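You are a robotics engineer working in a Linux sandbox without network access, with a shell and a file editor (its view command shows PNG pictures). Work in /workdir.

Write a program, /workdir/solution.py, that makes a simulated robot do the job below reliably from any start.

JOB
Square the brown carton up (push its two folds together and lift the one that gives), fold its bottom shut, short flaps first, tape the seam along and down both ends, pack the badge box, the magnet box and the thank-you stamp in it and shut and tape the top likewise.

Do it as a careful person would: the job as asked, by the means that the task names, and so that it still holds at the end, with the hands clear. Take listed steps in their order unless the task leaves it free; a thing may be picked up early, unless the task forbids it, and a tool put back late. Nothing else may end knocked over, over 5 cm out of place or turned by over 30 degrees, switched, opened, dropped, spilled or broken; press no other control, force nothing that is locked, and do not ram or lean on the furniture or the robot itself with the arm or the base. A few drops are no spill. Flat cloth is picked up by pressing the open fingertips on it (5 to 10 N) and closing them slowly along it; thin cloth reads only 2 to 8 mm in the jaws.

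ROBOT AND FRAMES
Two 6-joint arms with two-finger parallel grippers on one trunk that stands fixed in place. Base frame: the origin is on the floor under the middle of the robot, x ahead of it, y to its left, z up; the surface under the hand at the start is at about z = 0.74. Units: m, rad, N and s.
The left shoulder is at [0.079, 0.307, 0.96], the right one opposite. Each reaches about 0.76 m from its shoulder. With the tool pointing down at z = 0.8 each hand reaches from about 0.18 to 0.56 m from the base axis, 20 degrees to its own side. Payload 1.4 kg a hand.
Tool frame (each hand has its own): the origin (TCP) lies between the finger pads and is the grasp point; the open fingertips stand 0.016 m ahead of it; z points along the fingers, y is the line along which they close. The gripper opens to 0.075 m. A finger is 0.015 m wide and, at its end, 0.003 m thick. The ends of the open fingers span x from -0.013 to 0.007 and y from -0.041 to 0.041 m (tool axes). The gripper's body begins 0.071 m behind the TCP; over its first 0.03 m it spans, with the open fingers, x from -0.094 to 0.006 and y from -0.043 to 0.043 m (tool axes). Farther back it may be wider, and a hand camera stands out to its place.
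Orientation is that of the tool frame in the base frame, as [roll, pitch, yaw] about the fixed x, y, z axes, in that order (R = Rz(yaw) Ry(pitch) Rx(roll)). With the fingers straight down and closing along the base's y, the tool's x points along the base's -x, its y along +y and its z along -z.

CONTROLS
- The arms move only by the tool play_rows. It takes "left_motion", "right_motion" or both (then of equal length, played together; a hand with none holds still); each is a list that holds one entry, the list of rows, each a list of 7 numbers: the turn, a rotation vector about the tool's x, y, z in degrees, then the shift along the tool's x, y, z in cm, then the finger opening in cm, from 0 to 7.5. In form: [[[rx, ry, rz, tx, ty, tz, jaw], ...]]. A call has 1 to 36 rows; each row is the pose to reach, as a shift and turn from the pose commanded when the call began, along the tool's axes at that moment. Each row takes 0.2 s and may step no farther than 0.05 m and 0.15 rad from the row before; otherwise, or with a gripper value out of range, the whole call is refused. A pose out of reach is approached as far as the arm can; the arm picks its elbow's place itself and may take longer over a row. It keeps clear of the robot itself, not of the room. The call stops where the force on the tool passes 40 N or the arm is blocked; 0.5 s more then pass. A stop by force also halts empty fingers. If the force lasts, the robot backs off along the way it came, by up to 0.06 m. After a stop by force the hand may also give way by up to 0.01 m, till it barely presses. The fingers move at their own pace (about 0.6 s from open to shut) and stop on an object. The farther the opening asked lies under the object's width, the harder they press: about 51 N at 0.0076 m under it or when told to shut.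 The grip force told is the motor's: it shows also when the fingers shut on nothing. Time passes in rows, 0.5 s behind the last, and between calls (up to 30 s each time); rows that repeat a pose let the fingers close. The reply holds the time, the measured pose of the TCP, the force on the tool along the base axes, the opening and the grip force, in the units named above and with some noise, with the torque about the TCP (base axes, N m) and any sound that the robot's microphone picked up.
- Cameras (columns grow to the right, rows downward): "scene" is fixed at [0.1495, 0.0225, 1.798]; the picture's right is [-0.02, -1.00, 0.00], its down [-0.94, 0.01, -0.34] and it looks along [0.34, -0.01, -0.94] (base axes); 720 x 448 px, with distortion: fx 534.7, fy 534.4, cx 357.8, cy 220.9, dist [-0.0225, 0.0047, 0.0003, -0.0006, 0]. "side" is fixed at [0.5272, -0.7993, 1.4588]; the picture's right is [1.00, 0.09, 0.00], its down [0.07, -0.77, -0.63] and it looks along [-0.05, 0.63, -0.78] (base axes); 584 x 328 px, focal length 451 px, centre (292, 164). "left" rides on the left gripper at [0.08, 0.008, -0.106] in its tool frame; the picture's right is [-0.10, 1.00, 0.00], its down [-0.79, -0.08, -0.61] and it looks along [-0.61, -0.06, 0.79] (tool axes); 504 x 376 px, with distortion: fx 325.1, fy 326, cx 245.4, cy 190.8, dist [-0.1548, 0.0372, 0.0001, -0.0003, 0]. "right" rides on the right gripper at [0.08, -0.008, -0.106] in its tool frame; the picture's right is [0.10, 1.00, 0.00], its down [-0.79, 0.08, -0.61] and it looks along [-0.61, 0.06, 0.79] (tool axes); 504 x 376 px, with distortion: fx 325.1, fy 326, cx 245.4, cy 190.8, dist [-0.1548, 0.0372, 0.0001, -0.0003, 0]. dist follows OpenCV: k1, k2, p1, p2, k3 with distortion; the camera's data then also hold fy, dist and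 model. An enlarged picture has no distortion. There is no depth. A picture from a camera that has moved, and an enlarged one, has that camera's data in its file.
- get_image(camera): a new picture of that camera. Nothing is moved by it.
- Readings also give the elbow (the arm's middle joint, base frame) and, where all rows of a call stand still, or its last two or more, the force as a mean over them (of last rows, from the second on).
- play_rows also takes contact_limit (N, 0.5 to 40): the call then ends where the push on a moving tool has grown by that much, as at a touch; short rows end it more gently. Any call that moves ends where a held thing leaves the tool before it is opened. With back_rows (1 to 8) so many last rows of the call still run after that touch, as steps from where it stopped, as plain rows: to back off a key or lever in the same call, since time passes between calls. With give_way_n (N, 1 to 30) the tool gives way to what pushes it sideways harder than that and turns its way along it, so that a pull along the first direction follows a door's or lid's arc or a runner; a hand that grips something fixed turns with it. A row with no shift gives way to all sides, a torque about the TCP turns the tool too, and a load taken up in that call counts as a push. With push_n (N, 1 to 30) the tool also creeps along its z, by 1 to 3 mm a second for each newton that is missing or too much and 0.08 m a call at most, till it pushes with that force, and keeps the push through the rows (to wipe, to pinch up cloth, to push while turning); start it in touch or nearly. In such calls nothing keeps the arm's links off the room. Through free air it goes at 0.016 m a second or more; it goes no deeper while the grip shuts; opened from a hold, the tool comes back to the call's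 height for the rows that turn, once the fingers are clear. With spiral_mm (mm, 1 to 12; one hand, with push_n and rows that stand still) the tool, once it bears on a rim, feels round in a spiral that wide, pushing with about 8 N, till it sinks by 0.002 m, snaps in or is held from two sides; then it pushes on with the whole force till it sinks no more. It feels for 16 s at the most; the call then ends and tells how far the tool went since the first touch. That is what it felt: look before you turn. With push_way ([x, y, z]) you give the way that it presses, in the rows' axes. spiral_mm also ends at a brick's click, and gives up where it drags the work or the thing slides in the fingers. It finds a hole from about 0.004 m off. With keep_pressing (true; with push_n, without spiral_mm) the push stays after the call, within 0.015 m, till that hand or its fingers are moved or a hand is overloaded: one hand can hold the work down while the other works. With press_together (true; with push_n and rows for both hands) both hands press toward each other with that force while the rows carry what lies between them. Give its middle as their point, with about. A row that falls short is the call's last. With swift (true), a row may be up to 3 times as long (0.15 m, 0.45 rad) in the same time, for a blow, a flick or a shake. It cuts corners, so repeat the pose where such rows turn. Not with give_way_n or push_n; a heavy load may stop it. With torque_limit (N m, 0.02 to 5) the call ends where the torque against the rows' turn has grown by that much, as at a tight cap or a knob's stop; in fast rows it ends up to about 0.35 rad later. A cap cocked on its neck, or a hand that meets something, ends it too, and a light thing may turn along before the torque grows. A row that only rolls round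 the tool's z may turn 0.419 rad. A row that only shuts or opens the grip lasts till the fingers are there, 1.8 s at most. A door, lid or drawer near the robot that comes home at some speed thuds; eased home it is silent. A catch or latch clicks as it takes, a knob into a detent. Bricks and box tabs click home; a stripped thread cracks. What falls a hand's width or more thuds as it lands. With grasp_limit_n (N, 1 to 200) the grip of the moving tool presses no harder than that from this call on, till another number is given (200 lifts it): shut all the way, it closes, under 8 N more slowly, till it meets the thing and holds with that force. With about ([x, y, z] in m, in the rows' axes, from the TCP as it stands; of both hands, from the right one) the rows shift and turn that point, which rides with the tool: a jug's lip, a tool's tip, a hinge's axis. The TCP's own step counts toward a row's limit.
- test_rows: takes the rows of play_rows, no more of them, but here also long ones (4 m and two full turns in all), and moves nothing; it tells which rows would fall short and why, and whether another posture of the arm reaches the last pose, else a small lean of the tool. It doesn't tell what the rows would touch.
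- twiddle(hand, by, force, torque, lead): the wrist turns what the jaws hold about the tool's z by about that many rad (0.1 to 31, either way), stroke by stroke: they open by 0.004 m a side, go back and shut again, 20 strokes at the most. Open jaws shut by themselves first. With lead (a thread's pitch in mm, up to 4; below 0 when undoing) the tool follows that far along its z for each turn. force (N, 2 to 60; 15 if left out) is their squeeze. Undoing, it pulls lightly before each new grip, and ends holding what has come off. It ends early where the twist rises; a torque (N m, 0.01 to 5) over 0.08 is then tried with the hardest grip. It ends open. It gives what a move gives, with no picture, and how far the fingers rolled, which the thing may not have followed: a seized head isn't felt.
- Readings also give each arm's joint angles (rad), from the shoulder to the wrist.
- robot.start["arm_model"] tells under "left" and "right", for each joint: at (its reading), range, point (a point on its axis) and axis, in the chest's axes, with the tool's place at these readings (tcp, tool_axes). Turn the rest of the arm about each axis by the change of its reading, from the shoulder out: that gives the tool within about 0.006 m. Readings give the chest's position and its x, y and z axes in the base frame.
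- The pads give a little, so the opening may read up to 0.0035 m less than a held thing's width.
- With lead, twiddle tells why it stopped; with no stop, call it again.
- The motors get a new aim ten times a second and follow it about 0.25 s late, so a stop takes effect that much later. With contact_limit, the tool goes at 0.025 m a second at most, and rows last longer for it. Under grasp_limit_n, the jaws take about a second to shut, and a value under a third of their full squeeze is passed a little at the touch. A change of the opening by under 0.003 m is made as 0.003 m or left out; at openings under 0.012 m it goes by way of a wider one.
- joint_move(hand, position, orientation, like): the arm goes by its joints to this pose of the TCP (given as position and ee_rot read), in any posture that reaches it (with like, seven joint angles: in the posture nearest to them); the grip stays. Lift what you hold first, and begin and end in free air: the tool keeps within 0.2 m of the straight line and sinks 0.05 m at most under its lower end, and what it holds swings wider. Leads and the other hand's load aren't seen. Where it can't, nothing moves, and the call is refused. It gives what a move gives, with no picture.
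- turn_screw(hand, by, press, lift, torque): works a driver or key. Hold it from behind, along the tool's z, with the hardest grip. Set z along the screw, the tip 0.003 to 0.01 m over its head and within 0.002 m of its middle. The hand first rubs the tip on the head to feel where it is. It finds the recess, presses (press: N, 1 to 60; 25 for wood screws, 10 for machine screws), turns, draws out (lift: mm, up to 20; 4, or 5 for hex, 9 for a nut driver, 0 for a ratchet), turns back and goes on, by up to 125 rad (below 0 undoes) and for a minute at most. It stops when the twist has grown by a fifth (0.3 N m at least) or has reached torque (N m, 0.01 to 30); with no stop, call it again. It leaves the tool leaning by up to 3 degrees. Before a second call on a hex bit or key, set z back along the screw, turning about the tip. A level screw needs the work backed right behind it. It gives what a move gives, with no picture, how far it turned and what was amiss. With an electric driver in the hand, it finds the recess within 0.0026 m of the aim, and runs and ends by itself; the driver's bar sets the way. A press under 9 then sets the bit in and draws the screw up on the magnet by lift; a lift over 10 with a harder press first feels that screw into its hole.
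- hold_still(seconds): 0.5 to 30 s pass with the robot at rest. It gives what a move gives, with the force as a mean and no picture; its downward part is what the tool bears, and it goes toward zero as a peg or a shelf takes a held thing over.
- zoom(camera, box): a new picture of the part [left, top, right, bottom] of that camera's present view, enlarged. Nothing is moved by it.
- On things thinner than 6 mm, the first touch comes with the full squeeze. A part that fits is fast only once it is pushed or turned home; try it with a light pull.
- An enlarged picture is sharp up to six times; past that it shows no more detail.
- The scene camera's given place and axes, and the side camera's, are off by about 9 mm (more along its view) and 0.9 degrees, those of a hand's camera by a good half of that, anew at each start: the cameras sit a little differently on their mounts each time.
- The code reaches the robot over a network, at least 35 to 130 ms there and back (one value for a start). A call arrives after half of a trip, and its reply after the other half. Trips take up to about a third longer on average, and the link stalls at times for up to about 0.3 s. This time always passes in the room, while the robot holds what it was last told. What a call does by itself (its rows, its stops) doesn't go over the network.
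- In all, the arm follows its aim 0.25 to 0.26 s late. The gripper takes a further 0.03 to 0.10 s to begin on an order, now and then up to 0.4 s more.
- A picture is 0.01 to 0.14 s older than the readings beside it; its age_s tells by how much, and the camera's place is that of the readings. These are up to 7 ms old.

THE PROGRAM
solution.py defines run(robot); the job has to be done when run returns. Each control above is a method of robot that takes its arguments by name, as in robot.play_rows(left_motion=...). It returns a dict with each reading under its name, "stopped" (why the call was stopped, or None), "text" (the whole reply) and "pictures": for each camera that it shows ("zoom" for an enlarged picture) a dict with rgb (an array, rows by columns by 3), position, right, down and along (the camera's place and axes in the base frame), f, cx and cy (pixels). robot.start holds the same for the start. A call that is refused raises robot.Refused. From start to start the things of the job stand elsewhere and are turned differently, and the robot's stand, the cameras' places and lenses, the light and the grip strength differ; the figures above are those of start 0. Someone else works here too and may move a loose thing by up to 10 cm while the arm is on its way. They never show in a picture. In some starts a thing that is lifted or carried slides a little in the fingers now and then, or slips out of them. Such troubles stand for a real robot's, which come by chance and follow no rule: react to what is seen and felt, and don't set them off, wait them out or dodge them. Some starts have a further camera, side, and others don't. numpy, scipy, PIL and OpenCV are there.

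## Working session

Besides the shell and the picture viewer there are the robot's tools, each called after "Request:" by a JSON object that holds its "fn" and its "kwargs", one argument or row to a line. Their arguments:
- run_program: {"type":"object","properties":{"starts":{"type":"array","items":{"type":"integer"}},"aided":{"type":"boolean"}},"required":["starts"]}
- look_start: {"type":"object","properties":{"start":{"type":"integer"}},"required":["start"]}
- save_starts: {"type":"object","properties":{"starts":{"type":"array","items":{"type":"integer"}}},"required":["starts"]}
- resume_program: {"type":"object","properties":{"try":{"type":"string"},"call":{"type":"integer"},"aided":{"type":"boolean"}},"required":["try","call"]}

Start 0 reads:
time: 0.0
left_position: [0.2952, 0.4009, 0.9494]
left_ee_rot: [3.131, -0.038, -3.128]
left_ft_force: [0.1, -0.9, -0.3]
left_moment: [-0.05, -0.01, -0.04]
left_finger_gap: 0.075
left_gripper_force: 0.0
left_joint angles: [-0.337, 0.133, 0.0, 1.813, 1.229, 1.592, -0.323]
left_elbow: [0.1122, 0.318, 1.2218]
right_position: [0.3511, -0.2856, 0.9506]
right_ee_rot: [3.125, 0.005, -3.136]
right_ft_force: [-1.0, -0.1, 0.3]
right_moment: [0.03, 0.0, 0.0]
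right_finger_gap: 0.075
right_gripper_force: 0.0
right_joint angles: [0.035, 0.241, 0.0, 1.67, 1.225, 1.553, 0.03]
right_elbow: [0.1429, -0.2969, 1.216]
chest position: [-0.0, -0.0002, 0.9599]
chest axes: [[1.0, 0.0, 0.0], [0.0, 1.0, 0.0], [0.0, 0.0, 1.0]]
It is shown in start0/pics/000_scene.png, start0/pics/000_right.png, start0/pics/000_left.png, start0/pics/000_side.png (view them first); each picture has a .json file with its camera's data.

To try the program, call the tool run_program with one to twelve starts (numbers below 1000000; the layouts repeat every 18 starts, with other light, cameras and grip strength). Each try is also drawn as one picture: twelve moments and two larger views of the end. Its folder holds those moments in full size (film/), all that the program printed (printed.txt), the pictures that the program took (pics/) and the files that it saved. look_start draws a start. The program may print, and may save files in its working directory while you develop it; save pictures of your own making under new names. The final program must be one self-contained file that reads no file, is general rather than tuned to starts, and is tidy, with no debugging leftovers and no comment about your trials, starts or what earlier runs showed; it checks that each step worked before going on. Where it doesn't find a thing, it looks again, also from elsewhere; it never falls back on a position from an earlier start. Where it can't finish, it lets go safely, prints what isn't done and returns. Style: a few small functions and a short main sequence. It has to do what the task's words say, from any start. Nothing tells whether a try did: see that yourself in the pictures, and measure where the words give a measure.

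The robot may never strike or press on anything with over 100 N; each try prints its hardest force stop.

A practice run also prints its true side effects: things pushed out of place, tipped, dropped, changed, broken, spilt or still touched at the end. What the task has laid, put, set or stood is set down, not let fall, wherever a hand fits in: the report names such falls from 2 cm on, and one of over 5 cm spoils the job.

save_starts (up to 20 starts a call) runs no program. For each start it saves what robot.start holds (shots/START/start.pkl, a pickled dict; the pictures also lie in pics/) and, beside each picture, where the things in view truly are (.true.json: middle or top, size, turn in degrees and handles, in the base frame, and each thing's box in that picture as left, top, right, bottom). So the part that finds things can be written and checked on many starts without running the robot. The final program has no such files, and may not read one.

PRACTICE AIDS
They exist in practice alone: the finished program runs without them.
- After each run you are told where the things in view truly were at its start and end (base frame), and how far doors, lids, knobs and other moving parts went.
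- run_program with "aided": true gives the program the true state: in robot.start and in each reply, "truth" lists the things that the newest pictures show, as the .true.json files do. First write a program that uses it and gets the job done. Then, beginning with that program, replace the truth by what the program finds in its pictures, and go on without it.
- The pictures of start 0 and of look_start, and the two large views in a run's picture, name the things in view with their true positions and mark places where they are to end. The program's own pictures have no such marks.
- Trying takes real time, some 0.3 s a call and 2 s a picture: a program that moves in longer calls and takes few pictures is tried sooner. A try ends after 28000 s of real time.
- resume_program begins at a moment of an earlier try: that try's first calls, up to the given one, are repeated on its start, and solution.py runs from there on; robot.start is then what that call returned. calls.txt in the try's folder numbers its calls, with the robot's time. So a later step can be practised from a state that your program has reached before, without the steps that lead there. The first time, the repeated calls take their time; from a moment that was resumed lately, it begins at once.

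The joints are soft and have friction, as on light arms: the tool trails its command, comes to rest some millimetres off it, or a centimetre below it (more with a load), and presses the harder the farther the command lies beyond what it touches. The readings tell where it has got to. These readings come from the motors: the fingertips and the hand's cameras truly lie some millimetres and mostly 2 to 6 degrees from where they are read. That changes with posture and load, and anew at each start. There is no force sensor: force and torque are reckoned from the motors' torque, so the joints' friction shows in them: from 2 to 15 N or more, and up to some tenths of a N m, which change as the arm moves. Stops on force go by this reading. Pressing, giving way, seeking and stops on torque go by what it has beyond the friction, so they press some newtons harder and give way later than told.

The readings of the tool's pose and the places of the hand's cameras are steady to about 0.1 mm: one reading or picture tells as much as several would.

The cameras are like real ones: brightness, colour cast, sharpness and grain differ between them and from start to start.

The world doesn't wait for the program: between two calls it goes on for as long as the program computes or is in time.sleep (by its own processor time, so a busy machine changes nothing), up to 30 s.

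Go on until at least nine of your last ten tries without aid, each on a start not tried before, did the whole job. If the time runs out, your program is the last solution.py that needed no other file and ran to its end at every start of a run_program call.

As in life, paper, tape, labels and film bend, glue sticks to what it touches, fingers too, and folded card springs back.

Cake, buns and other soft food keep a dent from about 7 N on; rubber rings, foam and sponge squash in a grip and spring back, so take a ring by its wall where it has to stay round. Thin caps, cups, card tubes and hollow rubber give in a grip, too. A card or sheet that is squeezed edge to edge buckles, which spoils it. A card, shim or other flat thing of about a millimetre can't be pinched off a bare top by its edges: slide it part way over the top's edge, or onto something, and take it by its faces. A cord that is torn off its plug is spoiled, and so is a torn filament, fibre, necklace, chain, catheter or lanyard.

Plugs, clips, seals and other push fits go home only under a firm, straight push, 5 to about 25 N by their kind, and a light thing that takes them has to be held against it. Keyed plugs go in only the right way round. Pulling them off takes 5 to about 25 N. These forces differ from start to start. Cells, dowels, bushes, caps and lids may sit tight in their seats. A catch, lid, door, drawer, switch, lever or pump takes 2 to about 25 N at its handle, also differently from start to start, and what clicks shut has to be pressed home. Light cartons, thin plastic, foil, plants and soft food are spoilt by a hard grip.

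```bash
cd /workdir; ls -laR . | head -50; nproc; free -g; python3 -V
```

```text
.:
total 16
drwxr-xr-x  4 agent agent 4096 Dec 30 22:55 .
drwxr-xr-x 22 root  root  4096 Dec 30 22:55 ..
drwxr-xr-x  2 agent agent 4096 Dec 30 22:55 pics
drwxr-xr-x  3 agent agent 4096 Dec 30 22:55 start0

./pics:
total 8
drwxr-xr-x 2 agent agent 4096 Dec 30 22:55 .
drwxr-xr-x 4 agent agent 4096 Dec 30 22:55 ..

./start0:
total 12
drwxr-xr-x 3 agent agent 4096 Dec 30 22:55 .
drwxr-xr-x 4 agent agent 4096 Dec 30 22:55 ..
drwxr-xr-x 2 agent agent 4096 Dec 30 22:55 pics

./start0/pics:
total 1252
drwxr-xr-x 2 agent agent   4096 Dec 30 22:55 .
drwxr-xr-x 3 agent agent   4096 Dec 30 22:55 ..
-rw-r--r-- 1 agent agent    272 Jan  1  1970 000_left.json
-rw-r--r-- 1 agent agent 253322 Jan  1  1970 000_left.png
-rw-r--r-- 1 agent agent    277 Jan  1  1970 000_right.json
-rw-r--r-- 1 agent agent 239921 Jan  1  1970 000_right.png
-rw-r--r-- 1 agent agent    275 Jan  1  1970 000_scene.json
-rw-r--r-- 1 agent agent 470347 Jan  1  1970 000_scene.png
-rw-r--r-- 1 agent agent    197 Jan  1  1970 000_side.json
-rw-r--r-- 1 agent agent 289953 Jan  1  1970 000_side.png
2
               total        used        free      shared  buff/cache   available
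Mem:               3           0           3           0           0           3
Swap:              0           0           0
Python 3.13.15
```

View /workdir/start0/pics/000_scene.png

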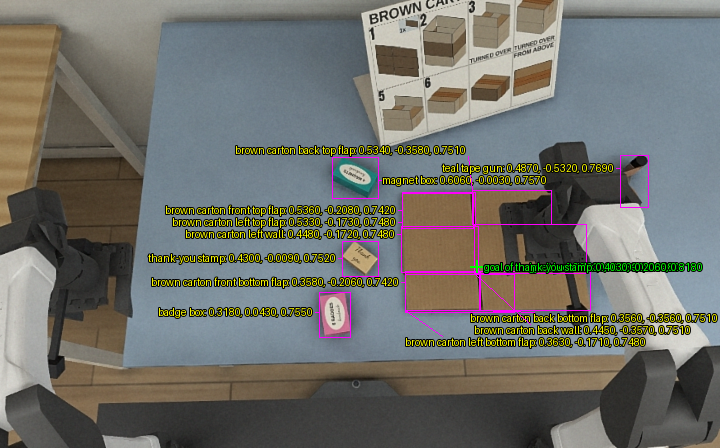

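View /workdir/start0/pics/000_side.png

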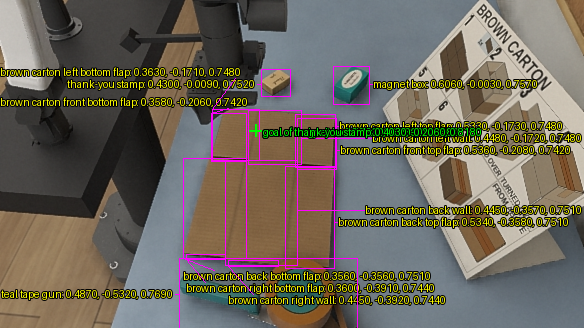

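View /workdir/start0/pics/000_left.png

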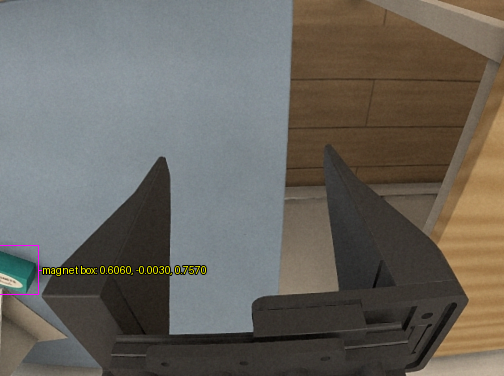

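View /workdir/start0/pics/000_right.png

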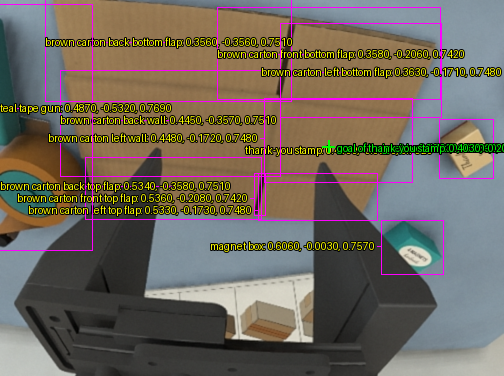

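Request:
{"fn": "save_starts", "kwargs": {
  "starts": [0,1,2,3,4,5,6,7,8,9,10,11,12,13,14,15,16,17]
}}

```text
shots/0: start.pkl, pics/000_scene.true.json, pics/000_right.true.json, pics/000_left.true.json, pics/000_side.true.json
shots/1: start.pkl, pics/000_scene.true.json, pics/000_right.true.json, pics/000_left.true.json, pics/000_side.true.json
shots/2: start.pkl, pics/000_scene.true.json, pics/000_right.true.json, pics/000_left.true.json, pics/000_side.true.json
shots/3: start.pkl, pics/000_scene.true.json, pics/000_right.true.json, pics/000_left.true.json, pics/000_side.true.json
shots/4: start.pkl, pics/000_scene.true.json, pics/000_right.true.json, pics/000_left.true.json, pics/000_side.true.json
shots/5: start.pkl, pics/000_scene.true.json, pics/000_right.true.json, pics/000_left.true.json, pics/000_side.true.json
shots/6: start.pkl, pics/000_scene.true.json, pics/000_right.true.json, pics/000_left.true.json, pics/000_side.true.json
shots/7: start.pkl, pics/000_scene.true.json, pics/000_right.true.json, pics/000_left.true.json, pics/000_side.true.json
shots/8: start.pkl, pics/000_scene.true.json, pics/000_right.true.json, pics/000_left.true.json, pics/000_side.true.json
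shots/9: start.pkl, pics/000_scene.true.json, pics/000_right.true.json, pics/000_left.true.json, pics/000_side.true.json
shots/10: start.pkl, pics/000_scene.true.json, pics/000_right.true.json, pics/000_left.true.json, pics/000_side.true.json
shots/11: start.pkl, pics/000_scene.true.json, pics/000_right.true.json, pics/000_left.true.json, pics/000_side.true.json
shots/12: start.pkl, pics/000_scene.true.json, pics/000_right.true.json, pics/000_left.true.json, pics/000_side.true.json
shots/13: start.pkl, pics/000_scene.true.json, pics/000_right.true.json, pics/000_left.true.json, pics/000_side.true.json
shots/14: start.pkl, pics/000_scene.true.json, pics/000_right.true.json, pics/000_left.true.json, pics/000_side.true.json
shots/15: start.pkl, pics/000_scene.true.json, pics/000_right.true.json, pics/000_left.true.json, pics/000_side.true.json
shots/16: start.pkl, pics/000_scene.true.json, pics/000_right.true.json, pics/000_left.true.json, pics/000_side.true.json
shots/17: start.pkl, pics/000_scene.true.json, pics/000_right.true.json, pics/000_left.true.json, pics/000_side.true.json
```

```bash
cd /workdir; cat start0/pics/*.json; echo; ls -R shots | head -40; ls pics | head
```

```text
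{"position": [0.22, 0.407, 1.0585], "right": [0.0836, 0.9965, 0.0067], "down": [0.811, -0.072, 0.5807], "along": [0.5791, -0.043, -0.8142], "f": 325.1, "cx": 245.4, "cy": 190.8, "fy": 326.0, "dist": [-0.1548, 0.0372, 0.0001, -0.0003, 0], "model": "radial", "age_s": 0.044}{"position": [0.2716, -0.2962, 1.0575], "right": [-0.1023, 0.9946, 0.0179], "down": [0.7838, 0.0695, 0.6171], "along": [0.6125, 0.0772, -0.7867], "f": 325.1, "cx": 245.4, "cy": 190.8, "fy": 326.0, "dist": [-0.1548, 0.0372, 0.0001, -0.0003, 0], "model": "radial", "age_s": 0.04}{"position": [0.1495, 0.0225, 1.798], "right": [-0.0155, -0.9999, 0.0], "down": [-0.9421, 0.0146, -0.335], "along": [0.335, -0.0052, -0.9422], "f": 534.7, "cx": 357.8, "cy": 220.9, "fy": 534.4, "dist": [-0.0225, 0.0047, 0.0003, -0.0006, 0], "model": "radial", "age_s": 0.053}{"position": [0.5272, -0.7993, 1.4588], "right": [0.9963, 0.0864, 0.0], "down": [0.0672, -0.7745, -0.629], "along": [-0.0544, 0.6266, -0.7774], "f": 450.6, "cx": 292.0, "cy": 164.0, "age_s": 0.049}
shots:
0
1
10
11
12
13
14
15
16
17
2
3
4
5
6
7
8
9

shots/0:
pics
start.pkl

shots/0/pics:
000_left.json
000_left.png
000_left.true.json
000_right.json
000_right.png
000_right.true.json
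000_scene.json
000_scene.png
000_scene.true.json
000_side.json
000_side.png
000_side.true.json

shots/1:
pics
```

```bash
cd /workdir; python3 -c "
import json,pickle
for c in ['scene','side']:
    d=json.load(open(f'shots/0/pics/000_{c}.true.json'))
    print(type(d))
    for t in (d if isinstance(d,list) else d.items()): print(t)
s=pickle.load(open('shots/0/start.pkl','rb'))
for k,v in s.items():
    if k=='pictures':
        for c,p in v.items(): print(c,{kk:(vv.shape if hasattr(vv,'shape') else vv) for kk,vv in p.items()})
    else: print(k,v)
"; pip list 2>/dev/null
```

```text
<class 'dict'>
('time_s', 0.0)
('things', [{'name': 'badge box', 'centre': [0.318, 0.043, 0.755], 'size': [0.075, 0.05, 0.03], 'yaw': 7.0, 'tilt': 0, 'foot_top_z': [0.74, 0.77], 'box': [319, 292, 350, 337]}, {'name': 'brown carton inside', 'top': [0.403, -0.206, 0.818], 'size': [0.208, 0.138], 'yaw': -91.0}, {'name': 'magnet box', 'centre': [0.606, -0.003, 0.757], 'size': [0.085, 0.045, 0.035], 'yaw': 60.0, 'tilt': 0, 'foot_top_z': [0.74, 0.775], 'box': [332, 157, 378, 198]}, {'name': 'thank-you stamp', 'centre': [0.43, -0.009, 0.752], 'size': [0.06, 0.04, 0.025], 'yaw': -129.0, 'tilt': 0, 'foot_top_z': [0.74, 0.765], 'box': [342, 241, 378, 276]}, {'name': 'brown carton back bottom flap', 'centre': [0.356, -0.356, 0.751], 'handles': [[0.326, -0.391, 0.751]], 'moves': 'turns', 'axis': [-0.01, -1.0, 0.0], 'pivot': [0.394, -0.356, 0.751], 'now': 0.0, 'shut_open': [90.0, 0.0], 'box': [479, 271, 590, 310]}, {'name': 'brown carton front bottom flap', 'centre': [0.358, -0.206, 0.742], 'handles': [[0.329, -0.17, 0.742]], 'moves': 'turns', 'axis': [0.01, 1.0, 0.0], 'pivot': [0.397, -0.206, 0.742], 'now': 0.0, 'shut_open': [90.0, 0.0], 'box': [405, 274, 514, 312]}, {'name': 'brown carton right bottom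 flap', 'centre': [0.36, -0.391, 0.744], 'handles': [[0.33, -0.366, 0.744]], 'moves': 'turns', 'axis': [0.01, 1.0, -0.03], 'pivot': [0.398, -0.391, 0.744], 'now': -0.0, 'shut_open': [90.0, 0.0]}, {'name': 'brown carton back wall', 'centre': [0.445, -0.357, 0.751], 'moves': 'turns', 'axis': [-1.0, 0.01, 0.0], 'pivot': [0.444, -0.467, 0.749], 'now': 178.0, 'shut_open': [90.0, 0.0], 'box': [474, 224, 586, 273]}, {'name': 'brown carton left bottom flap', 'centre': [0.363, -0.171, 0.748], 'handles': [[0.333, -0.194, 0.749]], 'moves': 'turns', 'axis': [-0.01, -1.0, 0.03], 'pivot': [0.401, -0.171, 0.748], 'now': 0.0, 'shut_open': [90.0, 0.0], 'box': [405, 271, 480, 310]}, {'name': 'brown carton right wall', 'centre': [0.445, -0.392, 0.744], 'moves': 'turns', 'axis': [-1.0, 0.01, 0.0], 'pivot': [0.446, -0.317, 0.743], 'now': 2.0, 'shut_open': [90.0, 0.0]}, {'name': 'brown carton left wall', 'centre': [0.448, -0.172, 0.748], 'moves': 'turns', 'axis': [-1.0, 0.01, 0.0], 'pivot': [0.447, -0.247, 0.749], 'now': 2.0, 'shut_open': [90.0, 0.0], 'box': [401, 226, 478, 272]}, {'name': 'brown carton back top flap', 'centre': [0.534, -0.358, 0.751], 'handles': [[0.564, -0.358, 0.751]], 'moves': 'turns', 'axis': [0.01, 1.0, 0.0], 'pivot': [0.496, -0.357, 0.751], 'now': 0.0, 'shut_open': [90.0, 0.0], 'box': [472, 190, 551, 224]}, {'name': 'brown carton front top flap', 'centre': [0.536, -0.208, 0.742], 'handles': [[0.566, -0.208, 0.742]], 'moves': 'turns', 'axis': [-0.01, -1.0, 0.0], 'pivot': [0.498, -0.208, 0.742], 'now': 0.0, 'shut_open': [90.0, 0.0], 'box': [402, 192, 475, 226]}, {'name': 'brown carton left top flap', 'centre': [0.533, -0.173, 0.748], 'handles': [[0.562, -0.173, 0.748]], 'moves': 'turns', 'axis': [0.01, 1.0, -0.03], 'pivot': [0.494, -0.172, 0.748], 'now': 0.0, 'shut_open':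 [90.0, 0.0], 'box': [402, 193, 473, 228]}, {'name': 'teal tape gun', 'centre': [0.487, -0.532, 0.769], 'size': [0.307, 0.125, 0.058], 'yaw': -9.0, 'tilt': 0, 'foot_top_z': [0.74, 0.798], 'handles': [[0.392, -0.534, 0.769]], 'box': [620, 155, 648, 207]}])
<class 'dict'>
('time_s', 0.0)
('things', [{'name': 'badge box', 'centre': [0.318, 0.043, 0.755], 'size': [0.075, 0.05, 0.03], 'yaw': 7.0, 'tilt': 0, 'foot_top_z': [0.74, 0.77]}, {'name': 'brown carton inside', 'top': [0.403, -0.206, 0.818], 'size': [0.208, 0.138], 'yaw': -91.0}, {'name': 'magnet box', 'centre': [0.606, -0.003, 0.757], 'size': [0.085, 0.045, 0.035], 'yaw': 60.0, 'tilt': 0, 'foot_top_z': [0.74, 0.775], 'box': [333, 66, 369, 104]}, {'name': 'thank-you stamp', 'centre': [0.43, -0.009, 0.752], 'size': [0.06, 0.04, 0.025], 'yaw': -129.0, 'tilt': 0, 'foot_top_z': [0.74, 0.765], 'box': [261, 69, 290, 96]}, {'name': 'brown carton back bottom flap', 'centre': [0.356, -0.356, 0.751], 'handles': [[0.326, -0.391, 0.751]], 'moves': 'turns', 'axis': [-0.01, -1.0, 0.0], 'pivot': [0.394, -0.356, 0.751], 'now': 0.0, 'shut_open': [90.0, 0.0], 'box': [183, 158, 246, 258]}, {'name': 'brown carton front bottom flap', 'centre': [0.358, -0.206, 0.742], 'handles': [[0.329, -0.17, 0.742]], 'moves': 'turns', 'axis': [0.01, 1.0, 0.0], 'pivot': [0.397, -0.206, 0.742], 'now': 0.0, 'shut_open': [90.0, 0.0], 'box': [211, 113, 246, 161]}, {'name': 'brown carton right bottom flap', 'centre': [0.36, -0.391, 0.744], 'handles': [[0.33, -0.366, 0.744]], 'moves': 'turns', 'axis': [0.01, 1.0, -0.03], 'pivot': [0.398, -0.391, 0.744], 'now': -0.0, 'shut_open': [90.0, 0.0], 'box': [186, 254, 225, 259]}, {'name': 'brown carton back wall', 'centre': [0.445, -0.357, 0.751], 'moves': 'turns', 'axis': [-1.0, 0.01, 0.0], 'pivot': [0.444, -0.467, 0.749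], 'now': 178.0, 'shut_open': [90.0, 0.0], 'box': [225, 160, 297, 265]}, {'name': 'brown carton left bottom flap', 'centre': [0.363, -0.171, 0.748], 'handles': [[0.333, -0.194, 0.749]], 'moves': 'turns', 'axis': [-0.01, -1.0, 0.03], 'pivot': [0.401, -0.171, 0.748], 'now': 0.0, 'shut_open': [90.0, 0.0], 'box': [212, 109, 259, 160]}, {'name': 'brown carton right wall', 'centre': [0.445, -0.392, 0.744], 'moves': 'turns', 'axis': [-1.0, 0.01, 0.0], 'pivot': [0.446, -0.317, 0.743], 'now': 2.0, 'shut_open': [90.0, 0.0], 'box': [228, 260, 278, 266]}, {'name': 'brown carton left wall', 'centre': [0.448, -0.172, 0.748], 'moves': 'turns', 'axis': [-1.0, 0.01, 0.0], 'pivot': [0.447, -0.247, 0.749], 'now': 2.0, 'shut_open': [90.0, 0.0], 'box': [248, 110, 301, 164]}, {'name': 'brown carton back top flap', 'centre': [0.534, -0.358, 0.751], 'handles': [[0.564, -0.358, 0.751]], 'moves': 'turns', 'axis': [0.01, 1.0, 0.0], 'pivot': [0.496, -0.357, 0.751], 'now': 0.0, 'shut_open': [90.0, 0.0], 'box': [285, 166, 334, 268]}, {'name': 'brown carton front top flap', 'centre': [0.536, -0.208, 0.742], 'handles': [[0.566, -0.208, 0.742]], 'moves': 'turns', 'axis': [-0.01, -1.0, 0.0], 'pivot': [0.498, -0.208, 0.742], 'now': 0.0, 'shut_open': [90.0, 0.0], 'box': [297, 118, 336, 169]}, {'name': 'brown carton left top flap', 'centre': [0.533, -0.173, 0.748], 'handles': [[0.562, -0.173, 0.748]], 'moves': 'turns', 'axis': [0.01, 1.0, -0.03], 'pivot': [0.494, -0.172, 0.748], 'now': 0.0, 'shut_open': [90.0, 0.0], 'box': [295, 114, 335, 167]}, {'name': 'teal tape gun', 'centre': [0.487, -0.532, 0.769], 'size': [0.307, 0.125, 0.058], 'yaw': -9.0, 'tilt': 0, 'foot_top_z': [0.74, 0.798], 'handles': [[0.392, -0.534, 0.769]], 'box': [179, 258, 357, 328]}])
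stopped None
text time: 0.0
left_position: [0.2952, 0.4009, 0.9494]
left_ee_rot: [3.131, -0.038, -3.128]
left_ft_force: [0.1, -0.9, -0.3]
left_moment: [-0.05, -0.01, -0.04]
left_finger_gap: 0.075
left_gripper_force: 0.0
left_joint angles: [-0.337, 0.133, 0.0, 1.813, 1.229, 1.592, -0.323]
left_elbow: [0.1122, 0.318, 1.2218]
right_position: [0.3511, -0.2856, 0.9506]
right_ee_rot: [3.125, 0.005, -3.136]
right_ft_force: [-1.0, -0.1, 0.3]
right_moment: [0.03, 0.0, 0.0]
right_finger_gap: 0.075
right_gripper_force: 0.0
right_joint angles: [0.035, 0.241, 0.0, 1.67, 1.225, 1.553, 0.03]
right_elbow: [0.1429, -0.2969, 1.216]
chest position: [-0.0, -0.0002, 0.9599]
chest axes: [[1.0, 0.0, 0.0], [0.0, 1.0, 0.0], [0.0, 0.0, 1.0]]
time 0.0
left_position [0.2952, 0.4009, 0.9494]
left_ee_rot [3.131, -0.038, -3.128]
left_ft_force [0.1, -0.9, -0.3]
left_moment [-0.05, -0.01, -0.04]
left_finger_gap 0.075
left_gripper_force 0.0
left_joint angles [-0.337, 0.133, 0.0, 1.813, 1.229, 1.592, -0.323]
left_elbow [0.1122, 0.318, 1.2218]
right_position [0.3511, -0.2856, 0.9506]
right_ee_rot [3.125, 0.005, -3.136]
right_ft_force [-1.0, -0.1, 0.3]
right_moment [0.03, 0.0, 0.0]
right_finger_gap 0.075
right_gripper_force 0.0
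right_joint angles [0.035, 0.241, 0.0, 1.67, 1.225, 1.553, 0.03]
right_elbow [0.1429, -0.2969, 1.216]
chest position [-0.0, -0.0002, 0.9599]
chest axes [[1.0, 0.0, 0.0], [0.0, 1.0, 0.0], [0.0, 0.0, 1.0]]
scene {'position': (3,), 'right': (3,), 'down': (3,), 'along': (3,), 'f': 534.7, 'cx': 357.8, 'cy': 220.9, 'fy': 534.4, 'dist': (5,), 'model': 'radial', 'age_s': 0.053, 'rgb': (448, 720, 3)}
right {'position': (3,), 'right': (3,), 'down': (3,), 'along': (3,), 'f': 325.1, 'cx': 245.4, 'cy': 190.8, 'fy': 326.0, 'dist': (5,), 'model': 'radial', 'age_s': 0.04, 'rgb': (376, 504, 3)}
left {'position': (3,), 'right': (3,), 'down': (3,), 'along': (3,), 'f': 325.1, 'cx': 245.4, 'cy': 190.8, 'fy': 326.0, 'dist': (5,), 'model': 'radial', 'age_s': 0.044, 'rgb': (376, 504, 3)}
side {'position': (3,), 'right': (3,), 'down': (3,), 'along': (3,), 'f': 450.6, 'cx': 292.0, 'cy': 164.0, 'age_s': 0.049, 'rgb': (328, 584, 3)}
arm_model {'left': {'at': [-0.33702, 0.13265, 0.0, 1.8127, 1.22871, 1.59226, -0.32201], 'range': [[-2.58309, 3.01942], [-1.53589, 2.05949], [0.0, 0.0], [0.03491, 3.05433], [-1.53589, 1.53589], [0.03491, 3.10669], [-2.05949, 2.05949]], 'point': [[0.06, 0.3, -0.0409], [0.0789, 0.3066, 0.0], [0.0789, 0.3066, 0.0], [0.1118, 0.3181, 0.2617], [0.3477, 0.4008, 0.2279], [0.3827, 0.4131, 0.1527], [0.3441, 0.4003, 0.1187]], 'axis': [[0.0, 0.0, -1.0], [-0.3306, 0.9438, 0.0], [0.0, 0.0, 0.0], [-0.3306, 0.9438, 0.0], [-0.3306, 0.9438, 0.0], [0.9433, 0.3304, -0.0324], [0.0377, -0.0096, 0.9992]], 'slides': [False, False, False, False, False, False, False], 'tcp': [0.2952, 0.4009, -0.0106], 'tool_axes': [[-0.9992, -0.0147, 0.0376], [-0.0144, 0.9998, 0.0101], [-0.0377, 0.0096, -0.9992]]}, 'right': {'at': [0.03491, 0.24033, 0.0, 1.67045, 1.2247, 1.55317, 0.02985], 'range': [[-2.58309, 3.01942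], [-1.53589, 2.05949], [0.0, 0.0], [0.03491, 3.05433], [-1.53589, 1.53589], [0.03491, 3.10669], [-2.05949, 2.05949]], 'point': [[0.06, -0.3, -0.0409], [0.08, -0.2993, 0.0], [0.08, -0.2993, 0.0], [0.1428, -0.2971, 0.2564], [0.3936, -0.2883, 0.2312], [0.4336, -0.287, 0.1575], [0.3943, -0.2877, 0.1219]], 'axis': [[0.0, 0.0, 1.0], [-0.0349, 0.9994, 0.0], [0.0, 0.0, 0.0], [-0.0349, 0.9994, 0.0], [-0.0349, 0.9994, 0.0], [-0.9994, -0.0349, -0.006], [0.0054, 0.0179, -0.9998]], 'slides': [False, False, False, False, False, False, False], 'tcp': [0.351, -0.2856, -0.0093], 'tool_axes': [[-1.0, -0.005, -0.0055], [-0.0051, 0.9998, 0.0179], [0.0054, 0.0179, -0.9998]]}}
```

```bash
cd /workdir; mkdir -p v; python3 -c "
from PIL import Image
ims=[Image.open(f'shots/{i}/pics/000_scene.png') for i in range(18)]
for k in range(3):
    W=Image.new('RGB',(720*2,448*3))
    for j in range(6): W.paste(ims[k*6+j],((j%2)*720,(j//2)*448))
    W.save(f'v/all{k}.png')
"
```

```text
(no output)
```

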